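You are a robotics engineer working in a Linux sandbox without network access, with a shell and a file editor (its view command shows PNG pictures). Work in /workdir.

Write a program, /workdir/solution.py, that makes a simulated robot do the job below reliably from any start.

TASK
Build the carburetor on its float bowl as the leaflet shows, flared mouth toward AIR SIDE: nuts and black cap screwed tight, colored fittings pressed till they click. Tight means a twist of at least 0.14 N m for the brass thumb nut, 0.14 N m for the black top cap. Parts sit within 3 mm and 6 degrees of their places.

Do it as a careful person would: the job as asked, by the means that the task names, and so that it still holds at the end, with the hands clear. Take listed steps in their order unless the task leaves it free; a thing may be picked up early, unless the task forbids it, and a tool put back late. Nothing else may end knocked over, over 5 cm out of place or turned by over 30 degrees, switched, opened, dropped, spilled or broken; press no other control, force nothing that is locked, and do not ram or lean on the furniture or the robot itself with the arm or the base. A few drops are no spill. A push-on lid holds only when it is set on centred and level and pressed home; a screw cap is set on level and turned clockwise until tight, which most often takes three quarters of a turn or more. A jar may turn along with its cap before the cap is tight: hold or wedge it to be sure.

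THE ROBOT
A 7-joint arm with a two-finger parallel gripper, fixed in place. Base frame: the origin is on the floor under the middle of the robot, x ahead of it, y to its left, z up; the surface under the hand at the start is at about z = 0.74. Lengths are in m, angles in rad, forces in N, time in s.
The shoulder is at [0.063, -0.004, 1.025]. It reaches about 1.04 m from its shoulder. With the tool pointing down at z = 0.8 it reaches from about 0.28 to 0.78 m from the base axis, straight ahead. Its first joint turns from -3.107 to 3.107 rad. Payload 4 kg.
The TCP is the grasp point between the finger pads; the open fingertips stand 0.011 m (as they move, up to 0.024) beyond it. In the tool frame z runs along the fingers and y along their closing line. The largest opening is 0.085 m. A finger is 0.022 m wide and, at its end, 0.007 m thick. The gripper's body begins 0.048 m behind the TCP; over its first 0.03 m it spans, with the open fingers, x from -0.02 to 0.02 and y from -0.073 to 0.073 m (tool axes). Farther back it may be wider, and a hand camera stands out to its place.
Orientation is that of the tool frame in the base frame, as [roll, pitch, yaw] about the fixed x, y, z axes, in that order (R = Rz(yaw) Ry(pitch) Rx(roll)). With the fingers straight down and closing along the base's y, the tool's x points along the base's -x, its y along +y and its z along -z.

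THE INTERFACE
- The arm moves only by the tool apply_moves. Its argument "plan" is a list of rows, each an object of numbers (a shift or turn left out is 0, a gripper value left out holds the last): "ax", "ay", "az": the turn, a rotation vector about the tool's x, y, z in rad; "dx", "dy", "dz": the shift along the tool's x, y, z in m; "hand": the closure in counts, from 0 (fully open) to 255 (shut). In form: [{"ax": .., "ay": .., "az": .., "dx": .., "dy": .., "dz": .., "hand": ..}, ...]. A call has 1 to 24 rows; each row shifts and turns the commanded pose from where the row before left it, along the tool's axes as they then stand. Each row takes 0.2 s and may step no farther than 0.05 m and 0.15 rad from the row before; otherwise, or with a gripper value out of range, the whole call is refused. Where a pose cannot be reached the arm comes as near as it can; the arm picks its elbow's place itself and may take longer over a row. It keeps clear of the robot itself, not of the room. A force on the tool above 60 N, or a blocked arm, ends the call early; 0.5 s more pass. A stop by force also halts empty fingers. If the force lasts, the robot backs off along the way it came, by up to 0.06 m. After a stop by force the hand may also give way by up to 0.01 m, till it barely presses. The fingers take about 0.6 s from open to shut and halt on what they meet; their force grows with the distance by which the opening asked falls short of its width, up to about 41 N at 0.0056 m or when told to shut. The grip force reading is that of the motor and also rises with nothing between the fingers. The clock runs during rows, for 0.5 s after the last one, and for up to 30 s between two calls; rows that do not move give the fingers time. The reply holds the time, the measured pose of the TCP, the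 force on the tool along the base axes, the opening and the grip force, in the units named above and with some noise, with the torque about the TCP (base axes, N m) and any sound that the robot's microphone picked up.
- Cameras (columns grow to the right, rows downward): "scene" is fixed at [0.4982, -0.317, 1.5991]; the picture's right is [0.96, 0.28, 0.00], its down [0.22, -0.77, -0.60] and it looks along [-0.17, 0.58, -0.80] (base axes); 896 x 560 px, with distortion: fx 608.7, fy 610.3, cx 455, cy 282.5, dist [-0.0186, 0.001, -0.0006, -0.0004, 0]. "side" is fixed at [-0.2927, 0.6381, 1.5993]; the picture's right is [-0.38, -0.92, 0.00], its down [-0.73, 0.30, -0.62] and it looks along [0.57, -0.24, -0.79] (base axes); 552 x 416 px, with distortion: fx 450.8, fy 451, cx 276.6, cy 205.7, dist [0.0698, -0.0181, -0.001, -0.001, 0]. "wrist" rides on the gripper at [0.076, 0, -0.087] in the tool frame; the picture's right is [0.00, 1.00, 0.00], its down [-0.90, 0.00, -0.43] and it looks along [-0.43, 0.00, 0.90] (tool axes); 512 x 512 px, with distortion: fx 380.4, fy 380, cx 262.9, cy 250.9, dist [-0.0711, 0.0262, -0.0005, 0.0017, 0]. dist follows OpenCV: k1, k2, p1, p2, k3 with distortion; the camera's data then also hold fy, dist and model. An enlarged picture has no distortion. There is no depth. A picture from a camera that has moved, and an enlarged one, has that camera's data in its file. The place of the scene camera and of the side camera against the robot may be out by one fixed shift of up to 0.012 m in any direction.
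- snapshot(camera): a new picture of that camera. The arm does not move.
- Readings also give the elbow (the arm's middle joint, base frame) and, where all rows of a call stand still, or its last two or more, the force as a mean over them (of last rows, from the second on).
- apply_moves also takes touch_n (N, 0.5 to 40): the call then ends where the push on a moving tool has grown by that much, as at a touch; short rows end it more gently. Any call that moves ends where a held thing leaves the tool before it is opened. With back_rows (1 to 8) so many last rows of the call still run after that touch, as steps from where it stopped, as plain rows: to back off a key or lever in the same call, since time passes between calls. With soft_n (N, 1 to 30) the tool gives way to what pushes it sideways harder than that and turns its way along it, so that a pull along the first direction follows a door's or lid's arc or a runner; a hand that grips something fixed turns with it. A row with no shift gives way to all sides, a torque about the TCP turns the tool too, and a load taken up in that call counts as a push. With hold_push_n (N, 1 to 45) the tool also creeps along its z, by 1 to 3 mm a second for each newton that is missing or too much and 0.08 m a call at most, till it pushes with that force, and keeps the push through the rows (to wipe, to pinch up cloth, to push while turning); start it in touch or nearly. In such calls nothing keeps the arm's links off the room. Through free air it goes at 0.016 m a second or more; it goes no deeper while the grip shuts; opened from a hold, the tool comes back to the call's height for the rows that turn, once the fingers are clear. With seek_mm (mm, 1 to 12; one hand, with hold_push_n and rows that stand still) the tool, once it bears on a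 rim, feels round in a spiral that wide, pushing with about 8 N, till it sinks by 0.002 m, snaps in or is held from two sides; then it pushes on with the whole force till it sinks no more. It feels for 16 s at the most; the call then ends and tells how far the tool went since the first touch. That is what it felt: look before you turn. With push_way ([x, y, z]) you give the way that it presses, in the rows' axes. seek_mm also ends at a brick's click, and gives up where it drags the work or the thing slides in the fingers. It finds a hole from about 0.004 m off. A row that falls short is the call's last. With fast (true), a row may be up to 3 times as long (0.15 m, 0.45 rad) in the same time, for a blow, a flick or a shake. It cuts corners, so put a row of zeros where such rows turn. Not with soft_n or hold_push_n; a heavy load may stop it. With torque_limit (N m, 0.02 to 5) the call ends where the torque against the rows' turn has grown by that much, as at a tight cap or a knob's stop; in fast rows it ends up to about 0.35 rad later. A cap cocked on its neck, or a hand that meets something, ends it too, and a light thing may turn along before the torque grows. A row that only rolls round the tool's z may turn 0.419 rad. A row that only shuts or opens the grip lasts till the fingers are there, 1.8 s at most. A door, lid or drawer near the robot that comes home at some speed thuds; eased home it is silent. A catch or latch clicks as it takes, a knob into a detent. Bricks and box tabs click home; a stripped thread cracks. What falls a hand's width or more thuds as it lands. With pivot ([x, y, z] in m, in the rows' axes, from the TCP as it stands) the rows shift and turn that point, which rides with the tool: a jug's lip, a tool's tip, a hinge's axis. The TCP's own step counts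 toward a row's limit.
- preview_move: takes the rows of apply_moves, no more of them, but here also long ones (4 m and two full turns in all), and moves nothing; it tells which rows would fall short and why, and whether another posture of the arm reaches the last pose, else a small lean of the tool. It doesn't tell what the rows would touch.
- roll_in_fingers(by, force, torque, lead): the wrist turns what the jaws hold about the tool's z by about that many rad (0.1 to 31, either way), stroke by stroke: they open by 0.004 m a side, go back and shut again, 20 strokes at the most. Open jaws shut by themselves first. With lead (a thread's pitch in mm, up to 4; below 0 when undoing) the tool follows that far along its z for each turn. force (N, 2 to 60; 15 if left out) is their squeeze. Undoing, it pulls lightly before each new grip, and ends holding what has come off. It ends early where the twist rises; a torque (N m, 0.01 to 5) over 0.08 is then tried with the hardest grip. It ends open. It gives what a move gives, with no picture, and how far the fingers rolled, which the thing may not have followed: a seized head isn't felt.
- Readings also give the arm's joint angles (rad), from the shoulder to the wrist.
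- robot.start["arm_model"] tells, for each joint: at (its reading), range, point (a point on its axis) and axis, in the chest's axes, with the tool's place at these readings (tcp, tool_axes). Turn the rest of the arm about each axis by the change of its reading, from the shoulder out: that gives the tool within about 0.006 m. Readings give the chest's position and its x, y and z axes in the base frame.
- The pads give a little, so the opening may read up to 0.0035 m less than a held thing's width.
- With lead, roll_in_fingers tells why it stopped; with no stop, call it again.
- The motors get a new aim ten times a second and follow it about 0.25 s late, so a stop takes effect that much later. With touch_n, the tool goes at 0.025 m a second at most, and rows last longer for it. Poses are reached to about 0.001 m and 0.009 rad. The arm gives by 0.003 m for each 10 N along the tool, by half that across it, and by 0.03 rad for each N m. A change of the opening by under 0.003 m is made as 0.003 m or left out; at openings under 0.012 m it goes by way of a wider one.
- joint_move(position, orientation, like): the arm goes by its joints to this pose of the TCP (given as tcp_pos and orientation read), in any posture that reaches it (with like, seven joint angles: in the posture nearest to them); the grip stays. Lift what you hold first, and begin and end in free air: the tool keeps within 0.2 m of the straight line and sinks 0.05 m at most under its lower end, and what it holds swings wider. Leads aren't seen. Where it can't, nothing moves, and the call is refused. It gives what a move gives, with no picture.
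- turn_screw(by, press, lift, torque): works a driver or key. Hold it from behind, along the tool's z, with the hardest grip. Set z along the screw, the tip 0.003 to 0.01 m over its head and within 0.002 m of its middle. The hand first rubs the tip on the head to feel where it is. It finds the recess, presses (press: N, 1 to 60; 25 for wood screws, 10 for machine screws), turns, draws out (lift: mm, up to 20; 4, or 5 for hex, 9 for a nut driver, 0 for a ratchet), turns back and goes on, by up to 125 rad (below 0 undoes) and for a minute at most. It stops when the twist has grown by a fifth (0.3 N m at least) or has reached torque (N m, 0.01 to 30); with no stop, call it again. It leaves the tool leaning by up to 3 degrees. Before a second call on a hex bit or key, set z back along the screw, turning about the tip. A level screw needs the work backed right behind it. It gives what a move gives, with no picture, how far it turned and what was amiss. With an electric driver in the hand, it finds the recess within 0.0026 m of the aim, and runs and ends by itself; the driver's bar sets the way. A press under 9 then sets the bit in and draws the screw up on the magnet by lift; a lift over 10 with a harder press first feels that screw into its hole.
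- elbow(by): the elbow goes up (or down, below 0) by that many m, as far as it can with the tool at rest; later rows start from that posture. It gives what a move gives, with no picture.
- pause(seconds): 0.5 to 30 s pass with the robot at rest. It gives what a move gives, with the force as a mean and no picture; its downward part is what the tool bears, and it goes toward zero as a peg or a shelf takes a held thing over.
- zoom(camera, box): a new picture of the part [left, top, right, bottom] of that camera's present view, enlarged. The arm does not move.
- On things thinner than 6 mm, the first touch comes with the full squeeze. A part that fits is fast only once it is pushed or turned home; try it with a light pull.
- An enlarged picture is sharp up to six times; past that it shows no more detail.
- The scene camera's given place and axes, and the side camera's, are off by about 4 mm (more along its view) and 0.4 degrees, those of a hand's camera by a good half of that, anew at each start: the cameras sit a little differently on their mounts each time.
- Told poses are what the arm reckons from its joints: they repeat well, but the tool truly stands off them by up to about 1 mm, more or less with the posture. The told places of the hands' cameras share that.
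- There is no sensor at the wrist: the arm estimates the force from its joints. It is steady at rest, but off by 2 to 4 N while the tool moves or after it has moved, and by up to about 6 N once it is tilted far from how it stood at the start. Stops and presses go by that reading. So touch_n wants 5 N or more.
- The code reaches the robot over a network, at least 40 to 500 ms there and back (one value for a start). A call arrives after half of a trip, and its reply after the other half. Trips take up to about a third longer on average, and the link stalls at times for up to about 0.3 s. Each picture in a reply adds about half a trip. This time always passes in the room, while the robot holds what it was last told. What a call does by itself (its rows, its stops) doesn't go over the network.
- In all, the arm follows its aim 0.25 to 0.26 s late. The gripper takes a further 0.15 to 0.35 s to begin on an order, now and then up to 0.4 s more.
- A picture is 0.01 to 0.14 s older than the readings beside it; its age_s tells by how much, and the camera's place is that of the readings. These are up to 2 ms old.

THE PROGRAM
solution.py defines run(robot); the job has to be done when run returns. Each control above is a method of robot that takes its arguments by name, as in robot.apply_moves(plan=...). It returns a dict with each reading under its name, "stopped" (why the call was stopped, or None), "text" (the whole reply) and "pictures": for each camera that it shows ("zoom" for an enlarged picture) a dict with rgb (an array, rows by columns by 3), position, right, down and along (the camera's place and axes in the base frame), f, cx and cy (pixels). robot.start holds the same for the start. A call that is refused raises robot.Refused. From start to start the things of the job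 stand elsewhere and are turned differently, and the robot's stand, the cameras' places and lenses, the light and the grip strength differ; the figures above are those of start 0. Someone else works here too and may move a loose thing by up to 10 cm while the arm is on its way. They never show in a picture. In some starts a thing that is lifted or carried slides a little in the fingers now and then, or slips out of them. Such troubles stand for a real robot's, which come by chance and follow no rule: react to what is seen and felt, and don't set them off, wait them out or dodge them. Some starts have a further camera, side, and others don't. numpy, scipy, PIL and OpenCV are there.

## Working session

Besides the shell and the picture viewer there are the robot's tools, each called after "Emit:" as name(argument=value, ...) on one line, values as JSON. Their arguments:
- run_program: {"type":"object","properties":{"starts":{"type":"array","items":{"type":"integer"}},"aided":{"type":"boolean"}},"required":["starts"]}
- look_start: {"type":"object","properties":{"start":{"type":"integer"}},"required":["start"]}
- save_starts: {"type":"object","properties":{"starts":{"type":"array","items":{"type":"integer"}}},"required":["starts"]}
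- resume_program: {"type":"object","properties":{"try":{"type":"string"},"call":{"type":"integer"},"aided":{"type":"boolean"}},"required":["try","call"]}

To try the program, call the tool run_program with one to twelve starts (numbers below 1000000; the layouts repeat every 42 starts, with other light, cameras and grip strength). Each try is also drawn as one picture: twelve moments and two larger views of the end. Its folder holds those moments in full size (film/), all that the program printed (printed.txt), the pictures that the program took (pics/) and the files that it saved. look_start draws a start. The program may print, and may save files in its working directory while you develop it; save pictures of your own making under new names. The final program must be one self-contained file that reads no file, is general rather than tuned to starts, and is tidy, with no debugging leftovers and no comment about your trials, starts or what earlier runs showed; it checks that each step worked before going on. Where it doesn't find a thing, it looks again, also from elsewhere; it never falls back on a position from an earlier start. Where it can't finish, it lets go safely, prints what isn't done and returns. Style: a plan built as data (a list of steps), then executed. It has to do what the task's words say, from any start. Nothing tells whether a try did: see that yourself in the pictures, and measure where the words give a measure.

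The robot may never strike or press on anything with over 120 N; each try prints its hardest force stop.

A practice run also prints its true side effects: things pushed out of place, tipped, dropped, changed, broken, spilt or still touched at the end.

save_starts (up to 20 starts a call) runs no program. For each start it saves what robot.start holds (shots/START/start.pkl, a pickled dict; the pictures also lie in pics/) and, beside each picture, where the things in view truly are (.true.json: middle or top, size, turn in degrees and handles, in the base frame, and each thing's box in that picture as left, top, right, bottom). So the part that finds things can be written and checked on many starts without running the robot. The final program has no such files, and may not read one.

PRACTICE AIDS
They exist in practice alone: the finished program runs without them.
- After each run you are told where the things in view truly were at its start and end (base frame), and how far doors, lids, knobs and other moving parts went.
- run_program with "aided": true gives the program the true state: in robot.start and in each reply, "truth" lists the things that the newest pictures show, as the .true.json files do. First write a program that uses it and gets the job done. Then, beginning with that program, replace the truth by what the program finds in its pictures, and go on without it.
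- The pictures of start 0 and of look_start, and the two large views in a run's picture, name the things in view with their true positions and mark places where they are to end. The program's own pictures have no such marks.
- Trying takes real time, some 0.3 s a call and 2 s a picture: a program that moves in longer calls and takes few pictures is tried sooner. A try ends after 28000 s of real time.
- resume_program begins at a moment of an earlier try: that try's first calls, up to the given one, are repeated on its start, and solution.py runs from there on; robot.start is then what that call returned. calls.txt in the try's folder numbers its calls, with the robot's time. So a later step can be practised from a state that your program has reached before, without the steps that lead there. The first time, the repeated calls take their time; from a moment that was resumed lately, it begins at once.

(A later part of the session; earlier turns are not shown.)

Emit:
run_program(starts=[1,2,3,4,5,6,8,9,10,11,13,14], aided=true)

```text
start 1: the program ran to its end; ended at 1915 s after 1119 calls; force stops 0; side effects: none; picture: runs/026_start1/film.png
truly, at the start (base frame, m): black float middle [0.403, 0.534, 0.752], turned 122.0 degrees; black float middle [0.379, 0.111, 0.752], turned -113.0 degrees; green bowl gasket middle [0.144, 0.462, 0.755], turned -43.0 degrees; carburetor body middle [0.285, 0.379, 0.779], turned 57.0 degrees; throttle slide middle [0.495, 0.029, 0.769], turned 47.0 degrees; brass jet needle middle [0.623, 0.227, 0.778], turned -45.0 degrees; slide spring middle [0.415, 0.354, 0.752], turned -129.0 degrees; brass thumb nut middle [0.258, 0.241, 0.751], turned -161.0 degrees; brass thumb nut middle [0.352, 0.484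, 0.751], turned -21.0 degrees; black top cap middle [0.395, 0.246, 0.758], turned -68.0 degrees; red cable boot middle [0.468, 0.114, 0.748], turned -150.0 degrees; blue choke plunger middle [0.633, 0.34, 0.748], turned 76.0 degrees; yellow vent cap middle [0.707, 0.142, 0.773], turned -45.0 degrees; white fuel inlet middle [0.75, 0.099, 0.779], turned -45.0 degrees
truly, at the end (base frame, m): black float middle [0.494, 0.355, 0.776], turned 132.0 degrees; black float middle [0.517, 0.331, 0.776], turned -48.0 degrees; green bowl gasket middle [0.505, 0.344, 0.793], turned 135.0 degrees; carburetor body middle [0.505, 0.342, 0.834], turned -45.0 degrees; throttle slide middle [0.507, 0.344, 0.836], turned 95.0 degrees; brass jet needle middle [0.507, 0.343, 0.838], turned -110.0 degrees; slide spring middle [0.507, 0.344, 0.872], turned -115.0 degrees; brass thumb nut middle [0.551, 0.298, 0.815], turned -86.0 degrees; brass thumb nut middle [0.46, 0.388, 0.815], turned -83.0 degrees; black top cap middle [0.506, 0.343, 0.88], turned 81.0 degrees; red cable boot middle [0.506, 0.343, 0.902], turned 150.0 degrees; blue choke plunger middle [0.531, 0.369, 0.859], turned -35.0 degrees; yellow vent cap middle [0.479, 0.316, 0.859], turned -15.0 degrees; white fuel inlet middle [0.512, 0.309, 0.848], turned 29.0 degrees
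Done: first float on its pin
Done: second float on its pin
Done: gasket over the studs
Done: body over the studs
Done: first thumb nut
Not sure that this is fast: second thumb nut
Done: second thumb nut
Done: white inlet in the side boss
Done: blue choke in the rear boss
Done: yellow vent in the front boss
Done: slide in the tower
Done: needle in the slide
Done: spring in the slide
Done: black cap on the tower
Done: red boot on the cap

start 2: the program ran to its end; ended at 1914 s after 895 calls; force stops 0; side effects: none; picture: runs/026_start2/film.png
truly, at the start (base frame, m): black float middle [0.255, 0.58, 0.752], turned -64.0 degrees; black float middle [-0.049, 0.537, 0.752], turned 90.0 degrees; green bowl gasket middle [0.034, 0.576, 0.755], turned -40.0 degrees; carburetor body middle [0.343, 0.276, 0.779], turned -169.0 degrees; throttle slide middle [0.637, 0.314, 0.769], turned -27.0 degrees; brass jet needle middle [0.517, 0.333, 0.778], turned -45.0 degrees; slide spring middle [0.765, 0.163, 0.752], turned -107.0 degrees; brass thumb nut middle [0.316, 0.434, 0.751], turned 79.0 degrees; brass thumb nut middle [0.329, 0.566, 0.751], turned -121.0 degrees; black top cap middle [0.499, 0.127, 0.758], turned -31.0 degrees; red cable boot middle [0.479, 0.576, 0.748], turned -150.0 degrees; blue choke plunger middle [0.484, 0.247, 0.748], turned -11.0 degrees; yellow vent cap middle [0.601, 0.247, 0.773], turned -45.0 degrees; white fuel inlet middle [0.643, 0.205, 0.779], turned -45.0 degrees
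truly, at the end (base frame, m): black float middle [0.388, 0.461, 0.776], turned -43.0 degrees; black float middle [0.411, 0.438, 0.776], turned -53.0 degrees; green bowl gasket middle [0.4, 0.449, 0.793], turned -45.0 degrees; carburetor body middle [0.398, 0.448, 0.834], turned -45.0 degrees; throttle slide middle [0.4, 0.449, 0.836], turned 66.0 degrees; brass jet needle middle [0.4, 0.449, 0.838], turned 34.0 degrees; slide spring middle [0.399, 0.449, 0.872], turned -63.0 degrees; brass thumb nut middle [0.445, 0.404, 0.815], turned -152.0 degrees; brass thumb nut middle [0.354, 0.494, 0.815], turned -72.0 degrees; black top cap middle [0.399, 0.449, 0.882], turned 162.0 degrees; red cable boot middle [0.479, 0.576, 0.748], turned -150.0 degrees; blue choke plunger middle [0.425, 0.474, 0.859], turned -70.0 degrees; yellow vent cap middle [0.372, 0.422, 0.859], turned -30.0 degrees; white fuel inlet middle [0.405, 0.415, 0.848], turned 30.0 degrees
Done: first float on its pin
Done: second float on its pin
Done: gasket over the studs
Done: body over the studs
Done: first thumb nut
second thumb nut: there is no room to take the thumb nut
Done: second thumb nut
Done: white inlet in the side boss
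Done: blue choke in the rear boss
Done: yellow vent in the front boss
Done: slide in the tower
Done: needle in the slide
Done: spring in the slide
Done: black cap on the tower
red boot on the cap: there is no room to take the red cable boot
red boot on the cap: there is no room to take the red cable boot
red boot on the cap: there is no room to take the red cable boot
red boot on the cap: there is no room to take the red cable boot
red boot on the cap: there is no room to take the red cable boot
Stopped: the red cable boot could not be mounted. Not done: red boot on the cap.

start 3: the program ran to its end; ended at 1939 s after 949 calls; force stops 0; side effects: none; picture: runs/026_start3/film.png
truly, at the start (base frame, m): black float middle [0.511, 0.31, 0.752], turned 14.0 degrees; black float middle [0.283, 0.446, 0.752], turned -1.0 degrees; green bowl gasket middle [0.141, 0.608, 0.755], turned -45.0 degrees; carburetor body middle [0.413, 0.589, 0.779], turned 90.0 degrees; throttle slide middle [0.505, 0.162, 0.769], turned 14.0 degrees; brass jet needle middle [0.623, 0.368, 0.778], turned -45.0 degrees; slide spring middle [0.535, 0.228, 0.752], turned 21.0 degrees; brass thumb nut middle [0.353, 0.47, 0.751], turned -141.0 degrees; brass thumb nut middle [0.261, 0.69, 0.751], turned 52.0 degrees; black top cap middle [0.412, 0.316, 0.758], turned -10.0 degrees; red cable boot middle [0.466, 0.276, 0.748], turned -69.0 degrees; blue choke plunger middle [0.815, 0.203, 0.748], turned -155.0 degrees; yellow vent cap middle [0.707, 0.283, 0.773], turned -45.0 degrees; white fuel inlet middle [0.749, 0.241, 0.779], turned -45.0 degrees
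truly, at the end (base frame, m): black float middle [0.494, 0.496, 0.776], turned -44.0 degrees; green bowl gasket middle [0.506, 0.484, 0.793], turned -45.0 degrees; carburetor body middle [0.503, 0.483, 0.834], turned -45.0 degrees; throttle slide middle [0.504, 0.485, 0.836], turned 51.0 degrees; slide spring middle [0.505, 0.485, 0.872], turned 35.0 degrees; brass thumb nut middle [0.46, 0.53, 0.815], turned 93.0 degrees; brass thumb nut middle [0.551, 0.439, 0.815], turned -79.0 degrees; black top cap middle [0.505, 0.485, 0.882], turned 149.0 degrees; red cable boot middle [0.505, 0.485, 0.903], turned -59.0 degrees; blue choke plunger middle [0.53, 0.51, 0.859], turned -16.0 degrees; yellow vent cap middle [0.478, 0.458, 0.859], turned -31.0 degrees; white fuel inlet middle [0.51, 0.451, 0.848], turned 29.0 degrees
Done: first float on its pin
Done: second float on its pin
Done: gasket over the studs
body over the studs: no free way for the hand
Done: body over the studs
first thumb nut: the thumb nut is no longer at its place
Done: first thumb nut
Done: second thumb nut
Done: white inlet in the side boss
blue choke in the rear boss: the blue choke plunger is no longer at its place
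Done: blue choke in the rear boss
Done: yellow vent in the front boss
Done: slide in the tower
Done: needle in the slide
Done: spring in the slide
Done: black cap on the tower
Done: red boot on the cap

start 4: the program ran to its end; ended at 1493 s after 782 calls; force stops 0; side effects: none; picture: runs/026_start4/film.png
truly, at the start (base frame, m): black float middle [0.41, 0.265, 0.752], turned 121.0 degrees; black float middle [0.084, 0.661, 0.752], turned 119.0 degrees; green bowl gasket middle [0.106, 0.502, 0.755], turned -45.0 degrees; carburetor body middle [0.29, 0.398, 0.779], turned 113.0 degrees; throttle slide middle [0.477, 0.24, 0.769], turned 73.0 degrees; brass jet needle middle [0.588, 0.262, 0.778], turned -45.0 degrees; slide spring middle [0.326, 0.228, 0.752], turned 92.0 degrees; brass thumb nut middle [0.287, 0.65, 0.751], turned 24.0 degrees; brass thumb nut middle [0.471, 0.494, 0.751], turned -60.0 degrees; black top cap middle [0.769, 0.182, 0.758], turned -29.0 degrees; red cable boot middle [0.585, 0.301, 0.748], turned -70.0 degrees; blue choke plunger middle [0.623, 0.066, 0.748], turned -101.0 degrees; yellow vent cap middle [0.672, 0.177, 0.773], turned -45.0 degrees; white fuel inlet middle [0.714, 0.134, 0.779], turned -45.0 degrees
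truly, at the end (base frame, m): black float middle [0.482, 0.368, 0.776], turned 135.0 degrees; black float middle [0.46, 0.39, 0.776], turned 136.0 degrees; green bowl gasket middle [0.47, 0.378, 0.794], turned 135.0 degrees; carburetor body middle [0.469, 0.377, 0.834], turned -45.0 degrees; throttle slide middle [0.477, 0.24, 0.769], turned 73.0 degrees; brass jet needle middle [0.588, 0.262, 0.778], turned -45.0 degrees; slide spring middle [0.326, 0.228, 0.752], turned 92.0 degrees; brass thumb nut middle [0.515, 0.333, 0.819], turned -57.0 degrees; brass thumb nut middle [0.425, 0.424, 0.815], turned -74.0 degrees; black top cap middle [0.769, 0.182, 0.758], turned -29.0 degrees; red cable boot middle [0.585, 0.301, 0.748], turned -70.0 degrees; blue choke plunger middle [0.623, 0.066, 0.748], turned -101.0 degrees; yellow vent cap middle [0.672, 0.177, 0.773], turned -45.0 degrees; white fuel inlet middle [0.714, 0.134, 0.779], turned -45.0 degrees
Done: first float on its pin
Done: second float on its pin
Done: gasket over the studs
Done: body over the studs
Not sure that this is fast: first thumb nut
Done: first thumb nut
second thumb nut: the thumb nut does not sit in its place
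second thumb nut: the thumb nut slipped out of the fingers
Stopped: the thumb nut could not be found. Not done: second thumb nut; white inlet in the side boss; blue choke in the rear boss; yellow vent in the front boss; slide in the tower; needle in the slide; spring in the slide; black cap on the tower; red boot on the cap.

start 5: the program ran to its end; ended at 2415 s after 1254 calls; force stops 0; side effects: none; picture: runs/026_start5/film.png
truly, at the start (base frame, m): black float middle [0.46, -0.085, 0.752], turned -82.0 degrees; black float middle [0.334, -0.007, 0.752], turned -139.0 degrees; green bowl gasket middle [0.38, 0.33, 0.755], turned -90.0 degrees; carburetor body middle [0.483, 0.119, 0.779], turned -169.0 degrees; throttle slide middle [0.362, -0.225, 0.769], turned 15.0 degrees; brass jet needle middle [0.551, -0.18, 0.778], turned -90.0 degrees; slide spring middle [0.44, -0.392, 0.752], turned -54.0 degrees; brass thumb nut middle [0.441, -0.007, 0.751], turned 156.0 degrees; brass thumb nut middle [0.345, 0.154, 0.751], turned -126.0 degrees; black top cap middle [0.526, -0.477, 0.758], turned 64.0 degrees; red cable boot middle [0.486, -0.139, 0.748], turned 55.0 degrees; blue choke plunger middle [0.623, -0.162, 0.748], turned 175.0 degrees; yellow vent cap middle [0.55, -0.3, 0.773], turned -90.0 degrees; white fuel inlet middle [0.55, -0.36, 0.779], turned -90.0 degrees
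truly, at the end (base frame, m): black float middle [0.551, 0.001, 0.776], turned -93.0 degrees; black float middle [0.55, -0.032, 0.776], turned -92.0 degrees; green bowl gasket middle [0.55, -0.015, 0.793], turned 90.0 degrees; carburetor body middle [0.548, -0.015, 0.834], turned -90.0 degrees; throttle slide middle [0.549, -0.015, 0.836], turned 45.0 degrees; brass jet needle middle [0.548, -0.015, 0.838], turned -45.0 degrees; slide spring middle [0.549, -0.016, 0.872], turned -10.0 degrees; brass thumb nut middle [0.55, -0.079, 0.815], turned 32.0 degrees; brass thumb nut middle [0.55, 0.049, 0.815], turned -124.0 degrees; black top cap middle [0.55, -0.015, 0.882], turned -111.0 degrees; red cable boot middle [0.55, -0.015, 0.903], turned 123.0 degrees; blue choke plunger middle [0.586, -0.015, 0.859], turned -98.0 degrees; yellow vent cap middle [0.512, -0.015, 0.859], turned -30.0 degrees; white fuel inlet middle [0.53, -0.043, 0.848], turned 14.0 degrees; carburetor leaflet middle [0.717, 0.23, 0.873], turned -88.0 degrees
Done: first float on its pin
Done: second float on its pin
Done: gasket over the studs
Done: body over the studs
Done: first thumb nut
Not sure that this is fast: second thumb nut
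Done: second thumb nut
Done: white inlet in the side boss
Done: blue choke in the rear boss
Done: yellow vent in the front boss
Done: slide in the tower
Done: needle in the slide
Done: spring in the slide
Done: black cap on the tower
Done: red boot on the cap

start 6: the program ran to its end; ended at 2009 s after 1234 calls; force stops 0; side effects: none; picture: runs/026_start6/film.png
truly, at the start (base frame, m): black float middle [0.482, 0.316, 0.752], turned 70.0 degrees; black float middle [0.311, 0.411, 0.752], turned -81.0 degrees; green bowl gasket middle [0.176, 0.505, 0.755], turned -46.0 degrees; carburetor body middle [0.351, 0.564, 0.779], turned 174.0 degrees; throttle slide middle [0.558, -0.004, 0.769], turned 153.0 degrees; brass jet needle middle [0.659, 0.262, 0.778], turned -45.0 degrees; slide spring middle [0.59, 0.139, 0.752], turned 57.0 degrees; brass thumb nut middle [0.241, 0.378, 0.751], turned 48.0 degrees; brass thumb nut middle [0.234, 0.697, 0.751], turned 82.0 degrees; black top cap middle [0.653, 0.368, 0.758], turned -171.0 degrees; red cable boot middle [0.448, 0.158, 0.748], turned 103.0 degrees; blue choke plunger middle [0.405, 0.324, 0.748], turned -134.0 degrees; yellow vent cap middle [0.742, 0.177, 0.773], turned -45.0 degrees; white fuel inlet middle [0.785, 0.135, 0.779], turned -45.0 degrees
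truly, at the end (base frame, m): black float middle [0.529, 0.389, 0.776], turned 137.0 degrees; black float middle [0.552, 0.368, 0.776], turned -38.0 degrees; green bowl gasket middle [0.541, 0.378, 0.793], turned 135.0 degrees; carburetor body middle [0.539, 0.377, 0.834], turned -45.0 degrees; throttle slide middle [0.541, 0.379, 0.836], turned -167.0 degrees; slide spring middle [0.542, 0.379, 0.872], turned 86.0 degrees; brass thumb nut middle [0.586, 0.333, 0.815], turned -72.0 degrees; brass thumb nut middle [0.496, 0.424, 0.815], turned -69.0 degrees; black top cap middle [0.541, 0.379, 0.882], turned 126.0 degrees; red cable boot middle [0.541, 0.379, 0.903], turned 156.0 degrees; blue choke plunger middle [0.566, 0.404, 0.859], turned -68.0 degrees; yellow vent cap middle [0.514, 0.352, 0.859], turned -30.0 degrees; white fuel inlet middle [0.546, 0.345, 0.848], turned 15.0 degrees
Done: first float on its pin
Done: second float on its pin
Done: gasket over the studs
body over the studs: the carburetor body does not go into its place
Done: body over the studs
Done: first thumb nut
Done: second thumb nut
Done: white inlet in the side boss
Done: blue choke in the rear boss
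Done: yellow vent in the front boss
Done: slide in the tower
Done: needle in the slide
Done: spring in the slide
Done: black cap on the tower
red boot on the cap: the red cable boot does not sit in its place
Stopped: the red cable boot could not be found. Not done: red boot on the cap.

start 8: the program ran to its end; ended at 1583 s after 972 calls; force stops 0; side effects: none; picture: runs/026_start8/film.png
truly, at the start (base frame, m): black float middle [0.001, 0.57, 0.752], turned 73.0 degrees; black float middle [0.268, 0.372, 0.752], turned 125.0 degrees; green bowl gasket middle [0.106, 0.573, 0.755], turned -45.0 degrees; carburetor body middle [0.366, 0.58, 0.779], turned -43.0 degrees; throttle slide middle [0.448, 0.347, 0.769], turned -137.0 degrees; brass jet needle middle [0.588, 0.333, 0.778], turned -45.0 degrees; slide spring middle [0.491, 0.095, 0.752], turned 33.0 degrees; brass thumb nut middle [0.266, 0.455, 0.751], turned 127.0 degrees; brass thumb nut middle [-0.028, 0.625, 0.751], turned -39.0 degrees; black top cap middle [0.515, 0.155, 0.758], turned -58.0 degrees; red cable boot middle [0.528, 0.302, 0.748], turned 165.0 degrees; blue choke plunger middle [0.381, 0.207, 0.748], turned 143.0 degrees; yellow vent cap middle [0.672, 0.248, 0.773], turned -45.0 degrees; white fuel inlet middle [0.714, 0.205, 0.779], turned -45.0 degrees
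truly, at the end (base frame, m): black float middle [0.459, 0.46, 0.776], turned -42.0 degrees; black float middle [0.481, 0.438, 0.776], turned 136.0 degrees; green bowl gasket middle [0.471, 0.449, 0.793], turned -45.0 degrees; carburetor body middle [0.468, 0.448, 0.834], turned -45.0 degrees; throttle slide middle [0.47, 0.45, 0.836], turned -137.0 degrees; brass jet needle middle [0.47, 0.45, 0.838], turned -37.0 degrees; slide spring middle [0.47, 0.451, 0.872], turned 60.0 degrees; brass thumb nut middle [0.515, 0.404, 0.815], turned -84.0 degrees; brass thumb nut middle [0.425, 0.494, 0.815], turned 56.0 degrees; black top cap middle [0.47, 0.45, 0.881], turned 50.0 degrees; red cable boot middle [0.47, 0.45, 0.903], turned -66.0 degrees; blue choke plunger middle [0.495, 0.475, 0.859], turned -68.0 degrees; yellow vent cap middle [0.443, 0.423, 0.859], turned -15.0 degrees; white fuel inlet middle [0.475, 0.416, 0.848], turned 29.0 degrees
Done: first float on its pin
Done: second float on its pin
Done: gasket over the studs
Done: body over the studs
Done: first thumb nut
Done: second thumb nut
Done: white inlet in the side boss
Done: blue choke in the rear boss
Done: yellow vent in the front boss
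Done: slide in the tower
Done: needle in the slide
Done: spring in the slide
Not sure that this is fast: black cap on the tower
Done: black cap on the tower
Done: red boot on the cap

start 9: the program ran to its end; ended at 2034 s after 1081 calls; force stops 0; side effects: none; picture: runs/026_start9/film.png
truly, at the start (base frame, m): black float middle [0.457, 0.273, 0.752], turned 68.0 degrees; black float middle [0.336, 0.382, 0.752], turned 151.0 degrees; green bowl gasket middle [0.035, 0.573, 0.755], turned -45.0 degrees; carburetor body middle [0.213, 0.572, 0.779], turned 38.0 degrees; throttle slide middle [0.736, 0.175, 0.769], turned -70.0 degrees; brass jet needle middle [0.517, 0.333, 0.778], turned -45.0 degrees; slide spring middle [0.537, 0.379, 0.752], turned 142.0 degrees; brass thumb nut middle [0.174, 0.436, 0.751], turned 115.0 degrees; brass thumb nut middle [0.199, 0.696, 0.751], turned 111.0 degrees; black top cap middle [0.483, 0.108, 0.758], turned -67.0 degrees; red cable boot middle [0.238, 0.262, 0.748], turned 140.0 degrees; blue choke plunger middle [0.458, 0.175, 0.748], turned -85.0 degrees; yellow vent cap middle [0.601, 0.248, 0.773], turned -45.0 degrees; white fuel inlet middle [0.643, 0.205, 0.779], turned -45.0 degrees
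truly, at the end (base frame, m): black float middle [0.389, 0.461, 0.776], turned 135.0 degrees; black float middle [0.411, 0.437, 0.776], turned 143.0 degrees; green bowl gasket middle [0.399, 0.449, 0.793], turned -45.0 degrees; carburetor body middle [0.398, 0.448, 0.834], turned -45.0 degrees; throttle slide middle [0.4, 0.449, 0.836], turned -22.0 degrees; brass jet needle middle [0.4, 0.45, 0.838], turned -3.0 degrees; slide spring middle [0.399, 0.449, 0.872], turned 159.0 degrees; brass thumb nut middle [0.354, 0.494, 0.815], turned -74.0 degrees; brass thumb nut middle [0.445, 0.404, 0.815], turned -91.0 degrees; black top cap middle [0.4, 0.45, 0.882], turned 113.0 degrees; red cable boot middle [0.4, 0.45, 0.903], turned -53.0 degrees; blue choke plunger middle [0.425, 0.475, 0.859], turned -37.0 degrees; yellow vent cap middle [0.373, 0.423, 0.859], turned -15.0 degrees; white fuel inlet middle [0.405, 0.416, 0.848], turned 30.0 degrees
Done: first float on its pin
Done: second float on its pin
Done: gasket over the studs
body over the studs: the carburetor body does not go into its place
Done: body over the studs
Done: first thumb nut
Done: second thumb nut
Done: white inlet in the side boss
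Done: blue choke in the rear boss
Done: yellow vent in the front boss
Done: slide in the tower
Done: needle in the slide
Done: spring in the slide
Done: black cap on the tower
Done: red boot on the cap

start 10: the program ran to its end; ended at 1790 s after 987 calls; force stops 0; side effects: none; picture: runs/026_start10/film.png
truly, at the start (base frame, m): black float middle [0.399, 0.254, 0.752], turned -120.0 degrees; black float middle [0.273, 0.427, 0.752], turned -100.0 degrees; green bowl gasket middle [0.141, 0.467, 0.755], turned -45.0 degrees; carburetor body middle [0.379, 0.453, 0.779], turned 138.0 degrees; throttle slide middle [0.57, 0.144, 0.769], turned 122.0 degrees; brass jet needle middle [0.623, 0.227, 0.778], turned -45.0 degrees; slide spring middle [0.709, 0.039, 0.752], turned 170.0 degrees; brass thumb nut middle [0.148, 0.618, 0.751], turned 144.0 degrees; brass thumb nut middle [0.45, 0.524, 0.751], turned 110.0 degrees; black top cap middle [0.449, 0.076, 0.758], turned 7.0 degrees; red cable boot middle [0.574, -0.001, 0.748], turned 94.0 degrees; blue choke plunger middle [0.346, 0.317, 0.748], turned -126.0 degrees; yellow vent cap middle [0.707, 0.141, 0.773], turned -45.0 degrees; white fuel inlet middle [0.75, 0.099, 0.779], turned -45.0 degrees
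truly, at the end (base frame, m): black float middle [0.495, 0.355, 0.776], turned -46.0 degrees; black float middle [0.518, 0.332, 0.776], turned -43.0 degrees; green bowl gasket middle [0.506, 0.343, 0.793], turned 135.0 degrees; carburetor body middle [0.504, 0.341, 0.834], turned -45.0 degrees; throttle slide middle [0.505, 0.342, 0.836], turned 151.0 degrees; brass jet needle middle [0.505, 0.342, 0.838], turned -91.0 degrees; slide spring middle [0.505, 0.342, 0.872], turned -175.0 degrees; brass thumb nut middle [0.46, 0.388, 0.815], turned -84.0 degrees; brass thumb nut middle [0.551, 0.298, 0.815], turned -166.0 degrees; black top cap middle [0.505, 0.343, 0.882], turned 146.0 degrees; red cable boot middle [0.505, 0.343, 0.903], turned -68.0 degrees; blue choke plunger middle [0.531, 0.368, 0.859], turned -37.0 degrees; yellow vent cap middle [0.478, 0.316, 0.859], turned 0.0 degrees; white fuel inlet middle [0.511, 0.309, 0.848], turned 26.0 degrees
Done: first float on its pin
Done: second float on its pin
Done: gasket over the studs
Done: body over the studs
Done: first thumb nut
second thumb nut: the thumb nut slipped out of the fingers
Done: second thumb nut
Done: white inlet in the side boss
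Done: blue choke in the rear boss
Done: yellow vent in the front boss
Done: slide in the tower
Done: needle in the slide
spring in the slide: the slide spring is no longer at its place
Done: spring in the slide
Done: black cap on the tower
Done: red boot on the cap

start 11: the program ran to its end; ended at 2073 s after 1180 calls; force stops 0; side effects: none; picture: runs/026_start11/film.png
truly, at the start (base frame, m): black float middle [0.179, 0.424, 0.752], turned 55.0 degrees; black float middle [0.074, 0.729, 0.752], turned -152.0 degrees; green bowl gasket middle [0.106, 0.573, 0.755], turned -45.0 degrees; carburetor body middle [0.288, 0.481, 0.779], turned 34.0 degrees; throttle slide middle [0.426, 0.266, 0.769], turned -12.0 degrees; brass jet needle middle [0.588, 0.333, 0.778], turned -45.0 degrees; slide spring middle [0.36, 0.218, 0.752], turned -155.0 degrees; brass thumb nut middle [0.238, 0.613, 0.751], turned 31.0 degrees; brass thumb nut middle [0.205, 0.719, 0.751], turned -1.0 degrees; black top cap middle [0.474, 0.137, 0.758], turned -41.0 degrees; red cable boot middle [0.373, 0.401, 0.748], turned 10.0 degrees; blue choke plunger middle [0.777, 0.249, 0.748], turned -23.0 degrees; yellow vent cap middle [0.672, 0.247, 0.773], turned -45.0 degrees; white fuel inlet middle [0.714, 0.205, 0.779], turned -45.0 degrees
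truly, at the end (base frame, m): black float middle [0.481, 0.438, 0.776], turned -44.0 degrees; black float middle [0.459, 0.461, 0.776], turned 134.0 degrees; green bowl gasket middle [0.471, 0.449, 0.793], turned -45.0 degrees; carburetor body middle [0.469, 0.448, 0.834], turned -45.0 degrees; throttle slide middle [0.47, 0.45, 0.836], turned 8.0 degrees; brass jet needle middle [0.47, 0.45, 0.838], turned -36.0 degrees; slide spring middle [0.47, 0.45, 0.872], turned -143.0 degrees; brass thumb nut middle [0.425, 0.494, 0.815], turned -81.0 degrees; brass thumb nut middle [0.515, 0.404, 0.815], turned -78.0 degrees; black top cap middle [0.47, 0.449, 0.882], turned 85.0 degrees; red cable boot middle [0.47, 0.449, 0.903], turned -56.0 degrees; blue choke plunger middle [0.496, 0.475, 0.859], turned -52.0 degrees; yellow vent cap middle [0.443, 0.422, 0.859], turned -30.0 degrees; white fuel inlet middle [0.476, 0.415, 0.848], turned 61.0 degrees
Done: first float on its pin
Done: second float on its pin
Done: gasket over the studs
Done: body over the studs
Done: first thumb nut
second thumb nut: there is no room to put the thumb nut in its place
Done: second thumb nut
Done: white inlet in the side boss
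Done: blue choke in the rear boss
Done: yellow vent in the front boss
Done: slide in the tower
Done: needle in the slide
Done: spring in the slide
Done: black cap on the tower
Done: red boot on the cap

start 13: the program ran to its end; ended at 2225 s after 1129 calls; force stops 0; side effects: none; picture: runs/026_start13/film.png
truly, at the start (base frame, m): black float middle [0.509, 0.146, 0.752], turned 115.0 degrees; black float middle [0.34, 0.605, 0.752], turned 121.0 degrees; green bowl gasket middle [0.141, 0.467, 0.755], turned -45.0 degrees; carburetor body middle [0.385, 0.449, 0.779], turned 35.0 degrees; throttle slide middle [0.608, 0.022, 0.769], turned -73.0 degrees; brass jet needle middle [0.623, 0.227, 0.778], turned -45.0 degrees; slide spring middle [0.631, -0.084, 0.752], turned 132.0 degrees; brass thumb nut middle [0.417, 0.266, 0.751], turned 148.0 degrees; brass thumb nut middle [0.227, 0.369, 0.751], turned 28.0 degrees; black top cap middle [0.353, 0.175, 0.758], turned -3.0 degrees; red cable boot middle [0.434, 0.125, 0.748], turned 168.0 degrees; blue choke plunger middle [0.675, 0.254, 0.748], turned -95.0 degrees; yellow vent cap middle [0.707, 0.142, 0.773], turned -45.0 degrees; white fuel inlet middle [0.75, 0.099, 0.779], turned -45.0 degrees
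truly, at the end (base frame, m): black float middle [0.494, 0.354, 0.776], turned 141.0 degrees; black float middle [0.517, 0.332, 0.776], turned 135.0 degrees; green bowl gasket middle [0.506, 0.344, 0.793], turned 135.0 degrees; carburetor body middle [0.505, 0.341, 0.834], turned -45.0 degrees; throttle slide middle [0.507, 0.343, 0.836], turned -35.0 degrees; brass jet needle middle [0.507, 0.343, 0.838], turned -90.0 degrees; slide spring middle [0.631, -0.084, 0.752], turned 132.0 degrees; brass thumb nut middle [0.551, 0.298, 0.815], turned 170.0 degrees; brass thumb nut middle [0.46, 0.388, 0.815], turned -96.0 degrees; black top cap middle [0.353, 0.175, 0.758], turned -3.0 degrees; red cable boot middle [0.434, 0.125, 0.748], turned 168.0 degrees; blue choke plunger middle [0.532, 0.368, 0.859], turned -53.0 degrees; yellow vent cap middle [0.479, 0.316, 0.859], turned 0.0 degrees; white fuel inlet middle [0.512, 0.309, 0.848], turned 62.0 degrees
Done: first float on its pin
second float on its pin: the float does not go into its place
Done: second float on its pin
Done: gasket over the studs
Done: body over the studs
Done: first thumb nut
Done: second thumb nut
Done: white inlet in the side boss
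Done: blue choke in the rear boss
Done: yellow vent in the front boss
Done: slide in the tower
Done: needle in the slide
spring in the slide: there is no room to take the slide spring
spring in the slide: there is no room to take the slide spring
spring in the slide: there is no room to take the slide spring
spring in the slide: there is no room to take the slide spring
spring in the slide: there is no room to take the slide spring
Stopped: the slide spring could not be mounted. Not done: spring in the slide; black cap on the tower; red boot on the cap.

start 14: the program ran to its end; ended at 1178 s after 690 calls; force stops 0; side effects: none; picture: runs/026_start14/film.png
truly, at the start (base frame, m): black float middle [0.279, 0.533, 0.752], turned 29.0 degrees; black float middle [0.219, 0.46, 0.752], turned 112.0 degrees; green bowl gasket middle [0.037, 0.57, 0.755], turned -46.0 degrees; carburetor body middle [0.342, 0.288, 0.779], turned -135.0 degrees; throttle slide middle [0.532, 0.179, 0.769], turned 27.0 degrees; brass jet needle middle [0.517, 0.333, 0.778], turned -45.0 degrees; slide spring middle [0.504, 0.095, 0.752], turned -158.0 degrees; brass thumb nut middle [0.38, 0.606, 0.751], turned 44.0 degrees; brass thumb nut middle [0.139, 0.459, 0.751], turned 120.0 degrees; black top cap middle [0.442, 0.156, 0.758], turned -24.0 degrees; red cable boot middle [0.7, 0.246, 0.748], turned 18.0 degrees; blue choke plunger middle [0.633, 0.106, 0.748], turned -143.0 degrees; yellow vent cap middle [0.601, 0.248, 0.773], turned -45.0 degrees; white fuel inlet middle [0.643, 0.205, 0.779], turned -45.0 degrees
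truly, at the end (base frame, m): black float middle [0.389, 0.461, 0.776], turned -45.0 degrees; black float middle [0.41, 0.438, 0.776], turned 136.0 degrees; green bowl gasket middle [0.399, 0.45, 0.794], turned -45.0 degrees; carburetor body middle [0.398, 0.448, 0.834], turned -45.0 degrees; throttle slide middle [0.532, 0.179, 0.769], turned 27.0 degrees; brass jet needle middle [0.517, 0.333, 0.778], turned -45.0 degrees; slide spring middle [0.504, 0.095, 0.752], turned -158.0 degrees; brass thumb nut middle [0.354, 0.494, 0.815], turned -89.0 degrees; brass thumb nut middle [0.445, 0.404, 0.818], turned -172.0 degrees; black top cap middle [0.442, 0.156, 0.758], turned -24.0 degrees; red cable boot middle [0.7, 0.246, 0.748], turned 18.0 degrees; blue choke plunger middle [0.633, 0.106, 0.748], turned -143.0 degrees; yellow vent cap middle [0.601, 0.248, 0.773], turned -45.0 degrees; white fuel inlet middle [0.643, 0.205, 0.779], turned -45.0 degrees
Done: first float on its pin
Done: second float on its pin
Done: gasket over the studs
Done: body over the studs
Done: first thumb nut
second thumb nut: the thumb nut does not sit in its place
Stopped: the thumb nut could not be found. Not done: second thumb nut; white inlet in the side boss; blue choke in the rear boss; yellow vent in the front boss; slide in the tower; needle in the slide; spring in the slide; black cap on the tower; red boot on the cap.
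```

```bash
cd /workdir; for s in 1 2 3 4 5 6 8 9 10 11 13 14; do echo -n "$s: "; awk '/== 2/{exit} /^# variant/{printf " %s %s",$3,$4} /^# over/{n++; o=$3} /^# check/{gsub(/\]/,""); printf " (n%d %.0f) est %s |",n,o,$NF; n=0} /== 1/{t=1} t&&/truth/{printf " T %s%s", substr($5,1,3), $NF}' runs/026_start$s/log.txt; echo; done; for s in 1 5 9; do tail -1 runs/026_start$s/log.txt | cut -c1-200; done
```

```text
1:  shallow free (n1 13) est -2.5 | shallow guided (n1 12) est -3.2 | T [-1-2.8 T [16-2.8
2:  shallow guided (n1 12) est 1.6 | shallow free (n1 12) est -4.4 | T [-12.0 T [16-8.0
3:  deep guided (n1 15) est 1.2 | deep free (n1 17) est -0.4 | T [160.3 T [-11.3
4:  shallow free (n1 11) est 1.1 | shallow guided (n1 14) est 0.3 | T [14-0.3 T [-10.7
5:  deep free (n1 16) est -1.8 | deep guided (n1 18) est -1.9 | T [-1-2.6 T [15-1.6
6:  deep guided (n1 16) est 2.2 | deep free (n1 14) est 6. | T [-12.0 T [167.0
8:  deep free (n1 15) est 2.6 | deep guided (n1 16) est 0.2 | T [-12.6 T [160.6
9:  shallow free (n1 13) est 0.4 | shallow guided (n1 13) est 6.2 | T [-1-0.0 T [178.0
10:  shallow guided (n1 13) est 0.5 | shallow free (n1 13) est 1.7 | T [-1-0.9 T [162.1
11:  deep guided (n1 17) est -1.1 | deep free (n1 15) est 0.8 | T [141.1 T [-1-0.9
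13:  deep guided (n1 16) est 4. | deep free deep guided deep free (n33 19) est 0.6 | T [-16.0 T [14-0.0
14:  deep free (n1 14) est 0.3 | deep guided (n1 16) est 0.8 | T [-10.3 T [161.3
cpu 117 calls 1116 wall 2328 {'apply_moves': array([ 739., 1477.,    0.]), 'joint_move': array([153., 349.,   0.]), 'snapshot': array([11., 11., 11.]), 'zoom': array([213., 119., 213.])}
cpu 131 calls 1253 wall 2930 {'apply_moves': array([ 861., 1986.,    0.]), 'joint_move': array([162., 386.,   0.]), 'snapshot': array([11., 15., 11.]), 'zoom': array([219., 150., 219.])}
cpu 120 calls 1076 wall 2274 {'apply_moves': array([ 707., 1376.,    0.]), 'joint_move': array([149., 349.,   0.]), 'snapshot': array([20., 21., 20.]), 'zoom': array([200., 154., 200.])}
```

```bash
cd /workdir; for s in 1 2 3 4 5 6 8 9 10 11 13 14; do echo -n "$s: "; awk '/^== (4|5|12) /{f=1; printf "\n   [%s] ",$2} /^== (6|13) /{f=0} f&&/^# over/{printf "o%.1f ",$3} f&&/^# height/{gsub(/[\[\]]/,""); printf "h%.1f ",$NF} f&&/^# twist/{printf "T%.0f ",$3*100} f&&/torque grew/{printf "!"} f&&/^# trouble/{printf "TROUBLE "} f&&/torque_limit/{printf "."}' runs/026_start$s/log.txt | cut -c1-330; echo; done
```

```text
1: 
   [4] o2.1 o13.8 o16.2 o7.2 .h8.1 ...h7.4 ...h7.0 ...h5.5 ...h5.1 ...h4.1 ...h3.1 ...h2.5 !.h2.1 !.h2.1 !.h-0.7 !.T45 h0.8 .T37 
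   [5] o1.0 o7.0 .h8.2 ...h7.1 ...h6.6 ...h5.9 ...h5.2 ...h4.5 ...h3.8 ...h3.2 ...h2.6 !.h2.3 .!.h1.4 !.h1.2 ..h2.7 ...h2.5 ..!.h2.0 !.h1.4 !.h1.5 .h2.5 !.h2.3 ..h2.1 !.h1.2 !.h1.9 .h2.2 ..!.h2.2 !.h1.4 !.h1.9 !.h1.9 !.h2.1 .!.h2.0 !.h1.4 .!.h1.5 !.h1.6 .!.h1.1 .h2.4 !.h2.5 .h2.4 !.h1.3 !.h1.9 !.h1.1 !.h2.5 !.h1.4 !.h1.8 !.h2.3 
   [12] o4.5 !.h2.5 .h2.3 .T4 h1.3 .T1 h-0.3 .T3 h-1.1 !.T43 h-2.7 !.T28 

2: 
   [4] o0.4 o1.1 o7.3 .h6.6 ...h6.1 ...h4.8 ...h4.4 ...h4.1 ...h3.3 ...h2.5 ...h1.4 ..h1.2 .h0.8 .T33 h0.6 .T25 
   [5] TROUBLE o0.5 o0.4 o13.1 o7.2 .h6.2 ...h6.0 ...h5.3 ...h4.3 ...h3.5 ...h3.3 ...h2.4 ...h2.0 ...h0.4 .T29 h0.9 !.T26 
   [12] o4.8 ..h3.7 ..T3 h1.0 !.T30 h-1.3 !.T-4 h1.6 !.T7 h0.8 !.T29 

3: 
   [4] o0.5 TROUBLE o0.6 o13.3 o7.6 .h7.3 ...h6.9 ...h6.0 ...h5.0 ...h4.3 ...h3.1 ...h2.6 ...h1.6 .!.h0.7 !.T32 h1.7 !.T2 h1.0 !.T33 
   [5] o1.0 o13.7 o5.6 !.h7.0 ...h7.6 ...h6.1 ...h5.4 ...h4.6 ...h4.3 ...h3.6 ...h2.8 ...h2.3 ...h1.9 !.h0.2 !.T15 h2.3 !.T48 h1.4 .T22 
   [12] o4.9 ..h2.2 .T6 h0.7 .T3 h-0.3 !.T55 h-0.4 !.T27 

4: 
   [4] o-0.0 o7.2 .h7.7 ...h7.0 ...h6.3 ...h5.7 ...h4.9 ...h4.4 ...h3.3 ...h3.0 ...h2.2 .!.h2.3 .h1.8 ...h2.1 ...h1.7 .!.h2.4 .h1.7 ...h1.4 ..h1.8 .h1.8 .!.h2.1 .h1.7 ...h1.9 .!.h2.3 !.h1.9 .!.h1.8 .h2.3 ...h1.8 !.h2.3 ..h2.1 ...h1.6 .!.h2.4 .h1.9 ...h1.6 .!.h2.5 .h1.5 !.h2.2 ..h2.0 .
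   [5] o1.1 o14.8 o6.1 .h2.8 ...h-0.4 .T10 h-0.0 .T13 h-2.8 .T15 h-2.1 .T17 h-1.8 .T18 TROUBLE TROUBLE 

5: 
   [4] o0.9 o7.8 .h6.7 ...h5.9 ...h5.4 ...h5.0 ...h4.7 ...h4.0 ...h2.8 ...h2.4 ...h1.1 .h1.6 .!.h1.3 !.h2.1 .!.h1.4 .!.h1.4 .h1.1 !.h1.8 .!.h0.9 !.T19 h1.0 .T16 
   [5] o-1.2 o1.1 o7.1 .h7.3 ...h7.0 ...h5.8 ...h5.1 ...h4.3 ...h3.3 ...h3.2 ...h2.9 ...h2.1 .!.h1.9 !.h1.6 !.h1.5 !.h2.0 .h1.4 !.h1.2 .h1.4 .h1.6 ...h1.7 ...h2.1 ...h1.2 !.h1.1 .h1.2 !.h1.5 .!.h1.4 .h1.5 .!.h1.8 .h2.0 ...h2.0 ..!.h1.9 ..!.h1.9 ...h1.8 .!.h1.9 .h2.0 ...h1.4 ..h2.0 .h1.2 !.h1.6 .
   [12] o5.2 ..h2.6 .h1.3 .T0 h0.3 !.T50 h-2.0 !.T7 h0.7 !.T5 h0.7 !.T14 h0.7 !.T3 h0.7 !.T7 h0.8 !.T9 h0.7 !.T11 h0.6 !.T-8 h0.6 !.T12 h0.6 !.T14 

6: 
   [4] o0.5 o7.2 .h5.4 ...h5.0 ...h4.8 ...h3.8 ...h3.4 ...h2.2 ...h2.1 ...h1.5 ...h1.1 .h0.9 .T1 h0.2 .T3 h-0.2 .T2 h0.4 .T-6 h0.1 .T12 h0.0 .T-1 h0.0 .T12 h-0.3 !.T26 h-1.2 .T15 
   [5] o0.6 o1.4 o6.9 .h6.7 ...h5.6 ...h5.4 ...h4.9 ...h3.5 ...h2.8 ...h2.8 ...h1.9 ...h1.4 .!.h1.5 .h1.0 !.h0.5 .T27 h0.8 .T21 
   [12] o0.5 o4.8 ..h1.9 .T12 h0.9 .T9 h-0.7 !.T2 h0.8 !.T26 h-1.4 !.T36 

8: 
   [4] o0.8 o0.2 o13.5 o7.4 .h6.8 ...h6.2 ...h4.8 ...h3.9 ...h3.4 ...h2.9 ...h1.6 ...h0.6 .T13 h0.8 !.T21 h-0.7 !.T22 
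   [5] o-0.6 o7.1 .h6.0 ...h6.1 ...h5.5 ...h4.3 ...h4.0 ...h2.3 ...h2.3 ...h1.3 ..h1.0 .h1.2 .h1.1 .h1.7 .h1.0 .h1.2 .h0.7 .T30 h0.6 !.T2 h0.2 !.T23 
   [12] o4.5 ..h2.1 .T4 h0.6 .T-0 h-0.6 !.T-0 h-1.6 !.T-2 h-1.8 !.T-8 h-2.0 !.T-1 h-1.7 !.T-6 h-2.1 !.T3 h-1.9 !.T1 h-1.8 !.T7 h-2.1 !.T-1 h-2.0 !.T-9 

9: 
   [4] o0.4 o12.4 o7.0 .h6.3 ...h6.0 ...h5.3 ...h3.9 ...h3.5 ...h2.5 ...h2.0 ...h1.2 ..h0.3 .T18 h0.9 !.T47 
   [5] o1.6 o7.2 .h6.7 ...h5.5 ...h5.2 ...h4.7 ...h3.5 ...h2.7 ...h1.8 ...h0.8 .T-21 h1.1 .T-25 h1.0 .T2 h0.4 !.T-9 h0.0 !.T9 h0.3 !.T-18 h0.2 !.T-14 h0.6 !.T16 h0.1 !.T-15 h0.2 !.T4 h-0.1 .T4 h0.3 !.T30 
   [12] o4.5 ..h2.3 .h1.5 .T20 h0.3 !.T27 

10: 
   [4] o0.3 o6.9 .h8.1 ...h4.8 ...h4.0 ...h4.9 ...h2.4 ...h1.5 ..h-1.6 .T-4 h0.6 .T3 h2.8 .T3 .T-1 h0.2 .T18 h-2.1 !.T31 
   [5] o-0.0 o1.2 TROUBLE o0.1 o7.2 .h6.2 ...h6.1 ...h4.7 ...h3.7 ...h2.7 ...h2.4 ...h1.6 ...h1.5 ...h0.6 !.T24 h0.3 !.T29 
   [12] o3.9 ..h2.6 .h1.1 .T2 h0.0 !.T17 h-1.3 !.T6 h-0.1 !.T4 h0.2 !.T3 h0.1 !.T5 h-0.1 !.T18 

11: 
   [4] o2.0 o7.0 .h6.8 ...h6.0 ...h5.5 ...h4.3 ...h3.5 ...h3.0 ...h2.2 ...h1.4 .!.h1.5 .h1.4 ..h1.7 .h1.6 !.h1.6 ..h1.0 .h1.1 !.h1.4 !.h1.9 .!.h1.2 .h1.5 ..h1.1 .h1.3 ..h1.2 .h1.3 .h2.0 ..h1.5 !.h1.4 ..h1.2 !.h1.4 ..h1.6 !.h1.3 ..h1.3 ..h1.4 !.h1.0 !.h1.1 .h1.4 !.h1.1 .h1.3 !.h1.5 .h0.9 !.T13 h1.8 .T29 !.T30 
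   [5] TROUBLE o0.3 o1.3 o13.8 o6.2 .h7.1 ...h6.8 ...h6.3 ...h5.3 ...h4.6 ...h3.4 ...h2.8 ...h2.3 ...h1.2 !.h1.1 !.h1.1 !.h1.0 .h1.5 !.h1.8 .h1.1 .h1.0 .h1.1 !.h0.4 .T26 h1.6 .T31 
   [12] o4.6 ..h3.5 ..T10 h0.3 !.T23 h-1.7 !.T8 h0.3 !.T10 h0.3 !.T10 h0.5 !.T68 

13: 
   [4] o0.5 o7.3 .h7.1 ...h6.2 ...h5.4 ...h4.9 ...h3.4 ...h2.7 ...h2.2 ...h1.2 .h1.0 .h1.2 .h1.4 ..h1.5 .h0.9 .T28 h1.4 !.T28 
   [5] o0.1 o13.9 o6.8 .h8.1 ...h7.3 ...h7.0 ...h6.2 ...h5.5 ...h5.6 ...h4.3 ...h3.7 ...h2.9 ...h2.5 ...h2.4 !.h2.3 ..h2.6 ...h1.5 !.h1.2 .h2.7 .h2.4 ...h2.5 .!.h1.3 .h2.5 ...h2.2 ...h2.5 ...h2.1 ...h1.9 ..!.h1.2 .h2.5 !.h1.0 .h2.3 ...h2.1 ...h2.2 ...h2.0 ...h2.3 !.h1.5 .!.h0.6 .T25 h2.3 .T34 

14: 
   [4] o0.3 o7.1 .h5.6 ...h4.7 ...h5.1 ...h4.1 ...h3.7 ...h3.4 ...h2.3 ...h1.7 ...h0.2 .T15 h0.2 .T9 h0.3 .T15 h0.6 .T14 h-0.4 .T25 h-0.1 .T16 
   [5] o-0.8 o6.7 .h6.3 ...h2.7 ...h-1.3 .T12 h-3.8 .T4 h-4.2 .T9 h-8.3 .T10 h-12.8 .T-3 h-10.8 .T-1 h-11.7 .T5 h-9.9 .T-11 h-10.1 .T10 h-12.0 .T7 h-13.1 .T-10 h-10.3 .T9 TROUBLE 
```

```bash
cd /workdir; awk '/^== 12/{f=1} /^== 13/{f=0} f' runs/026_start8/log.txt | grep -v "'n': 1} z" | grep -A42 '^# over' | cut -c1-150 | sed 's/the torque grew by the amount asked/TQ/'; echo; awk '/^== 5/{f=1} /^== 6/{f=0} f' runs/026_start9/log.txt | grep  'felt\|torque_limit' | cut -c1-150| sed 's/the torque grew by the amount asked/TQ/' | tail -27
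```

```text
# over 4.47
  784 apply {'torque_limit': 0.4, 'n': 24} z=159.5 F=[-5.3 -4.4  4.4] tz=0.010 w=48.0 g=19  
  785 apply {'torque_limit': 0.4, 'n': 14} z=158.9 F=[-5.1 -1.2  3.4] tz=-0.030 w=48.0 g=19  
  786 apply {'n': 1, 'hand': 90} z=157.3 F=[-1.1 -0.5  1.3] tz=-0.070 w=55.2 g=0  
# height 0.89 [-1.  -0.2  2.1]
# felt [ -9.  -9.  -9.  -9. -10. -11.]
  794 apply {'n': 15} z=158.2 F=[-0.3 -0.9  1.1] tz=-0.120 w=55.2 g=0  
  795 apply {'n': 1, 'hand': 118} z=158.2 F=[ 1.  -0.2  2.5] tz=-0.170 w=47.6 g=18  
  796 apply {'torque_limit': 0.4, 'n': 19} z=156.5 F=[-4.4 -4.1  1.6] tz=-0.050 w=47.6 g=18  
# felt [ -8. -10.  -7.  -5.  -5.  -5.]
# twist 0.04
  803 apply {'n': 1, 'hand': 90} z=156.6 F=[ 0.8 -0.5 -0.1] tz=-0.050 w=54.7 g=0  
# height 0.93 [-1.  -0.   0.6]
  805 apply {'n': 15} z=157.2 F=[-2.6  0.  -0.1] tz=-0.190 w=54.7 g=0  
  806 apply {'n': 1, 'hand': 118} z=157.3 F=[-0.4 -1.2  0. ] tz=-0.210 w=47.6 g=18  
  807 apply {'torque_limit': 0.4, 'n': 19} z=155.2 F=[-5.5 -3.7  1.2] tz=-0.090 w=47.6 g=18  
# felt [-10. -10. -12. -11. -10.  -9.]
# twist -0.00
  814 apply {'n': 1, 'hand': 90} z=155.3 F=[-0.7 -0.4 -0.6] tz=-0.150 w=54.7 g=0  
# height 0.96 [-1.1  0.  -0.6]
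  816 apply {'n': 15} z=156.0 F=[-0.1 -0.5  0.3] tz=-0.120 w=54.7 g=0  
  817 apply {'n': 1, 'hand': 118} z=155.6 F=[0.2 0.4 0.6] tz=-0.090 w=47.6 g=18  
  818 apply {'torque_limit': 0.4, 'n': 19} z=154.7 F=[-0.2 -1.4  0.1] tz=-0.150 w=48.0 g=20 stopped in row 19: TQ 
# felt [ -7. -11. -14. -11. -13. -13.]
# twist -0.00
  825 apply {'n': 1, 'hand': 90} z=154.7 F=[0.2 0.5 2. ] tz=-0.150 w=55.2 g=0  
# height 0.97 [-1.2 -0.1 -1.6]
  827 apply {'n': 14} z=154.6 F=[-0.9 -0.5  1. ] tz=-0.060 w=55.2 g=0  
  828 apply {'n': 1, 'hand': 118} z=154.5 F=[0.6 2.6 1.7] tz=-0.090 w=47.6 g=18  
  829 apply {'torque_limit': 0.4, 'n': 19} z=153.9 F=[1.  3.3 2.5] tz=-0.100 w=48.0 g=19 stopped in row 3: TQ 
# felt [-11. -14. -12. -15. -12. -10.]
# twist -0.02
  836 apply {'n': 1, 'hand': 90} z=153.9 F=[ 0.  -2.6  1. ] tz=-0.120 w=55.2 g=0  
# height 0.90 [-0.1  0.1 -1.8]
  838 apply {'n': 2} z=154.8 F=[ 0.1 -0.9 -0.7] tz=-0.190 w=55.2 g=0  
  839 apply {'n': 1, 'hand': 118} z=154.8 F=[ 0.   0.2 -0.3] tz=-0.170 w=47.6 g=18  
  840 apply {'torque_limit': 0.4, 'n': 19} z=154.6 F=[-2.2  0.6  0.4] tz=-0.240 w=47.6 g=18 stopped in row 4: TQ 
# felt [-22. -20. -19. -19. -19. -14.]
# twist -0.08
  847 apply {'n': 1, 'hand': 90} z=154.4 F=[-1.5  0.1  1. ] tz=-0.130 w=54.7 g=0  
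# height 0.85 [-0.1  0.  -2. ]
  849 apply {'n': 2} z=153.7 F=[0.  0.  1.3] tz=-0.090 w=54.7 g=0  
  850 apply {'n': 1, 'hand': 118} z=154.5 F=[-0.9  0.6  2.6] tz=-0.150 w=48.0 g=18  

  608 apply {'torque_limit': 0.4, 'n': 6} z=99.6 F=[ 2.8 -3.1  1.6] tz=0.060 w=21.5 g=35  
  612 apply {'torque_limit': 0.4, 'n': 6} z=100.2 F=[ 0.7 -3.   0.8] tz=0.150 w=21.5 g=35  
# felt [24. 25. 27. 25. 23. 20.]
  623 apply {'torque_limit': 0.4, 'n': 6} z=99.2 F=[ 0.6 -3.3  0.3] tz=-0.010 w=21.5 g=35  
# felt [ 0. -1.  4.  4. -1. -2.]
  634 apply {'torque_limit': 0.4, 'n': 6} z=100.0 F=[-0.5 -2.7  0.7] tz=-0.080 w=21.5 g=35  
# felt [-6. -5. -3. -6. -1.  1.]
  645 apply {'torque_limit': 0.4, 'n': 6} z=99.5 F=[-0.4 -5.   0.6] tz=0.170 w=21.5 g=35  
# felt [15. 17. 25. 25. 27. 25.]
  656 apply {'torque_limit': 0.4, 'n': 6} z=99.3 F=[ 0.1 -0.6  0.9] tz=-0.200 w=21.5 g=34 stopped in row 4: TQ 
# felt [ 9. 15. 14. 15. 16. 10.]
  667 apply {'torque_limit': 0.4, 'n': 6} z=98.6 F=[-0.1 -0.7  1.4] tz=-0.030 w=21.5 g=37 stopped in row 3: TQ 
# felt [28. 30. 35. 34. 31. 29.]
  678 apply {'torque_limit': 0.4, 'n': 6} z=99.0 F=[ 0.5 -1.4  0.6] tz=-0.140 w=21.5 g=37 stopped in row 3: TQ 
# felt [2. 7. 6. 6. 6. 6.]
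  689 apply {'torque_limit': 0.4, 'n': 6} z=98.9 F=[ 0.1 -1.5  1.9] tz=-0.190 w=21.5 g=36 stopped in row 6: TQ 
# felt [ 4. 12.  9.  5.  9.  8.]
  700 apply {'torque_limit': 0.4, 'n': 6} z=98.8 F=[0.5 0.  1.2] tz=-0.010 w=21.5 g=45 stopped in row 3: TQ 
# felt [34. 40. 43. 37. 33. 34.]
  711 apply {'torque_limit': 0.4, 'n': 6} z=98.5 F=[ 1.  -2.   2.7] tz=-0.120 w=21.5 g=45 stopped in row 4: TQ 
# felt [ 1.  1. -4. 10.  8. 10.]
  722 apply {'torque_limit': 0.4, 'n': 6} z=99.2 F=[ 0.7 -0.3  1.5] tz=-0.120 w=22.0 g=44 stopped in row 4: TQ 
# felt [26. 27. 26. 31. 24. 22.]
  733 apply {'torque_limit': 0.4, 'n': 6} z=99.1 F=[-0.9 -4.   2.3] tz=0.240 w=22.0 g=45  
# felt [28. 29. 28. 24. 21. 21.]
  744 apply {'torque_limit': 0.4, 'n': 6} z=98.9 F=[ 0.6 -0.4  0.8] tz=0.070 w=21.5 g=45 stopped in row 6: TQ 
# felt [46. 50. 51. 45. 56. 55.]
```

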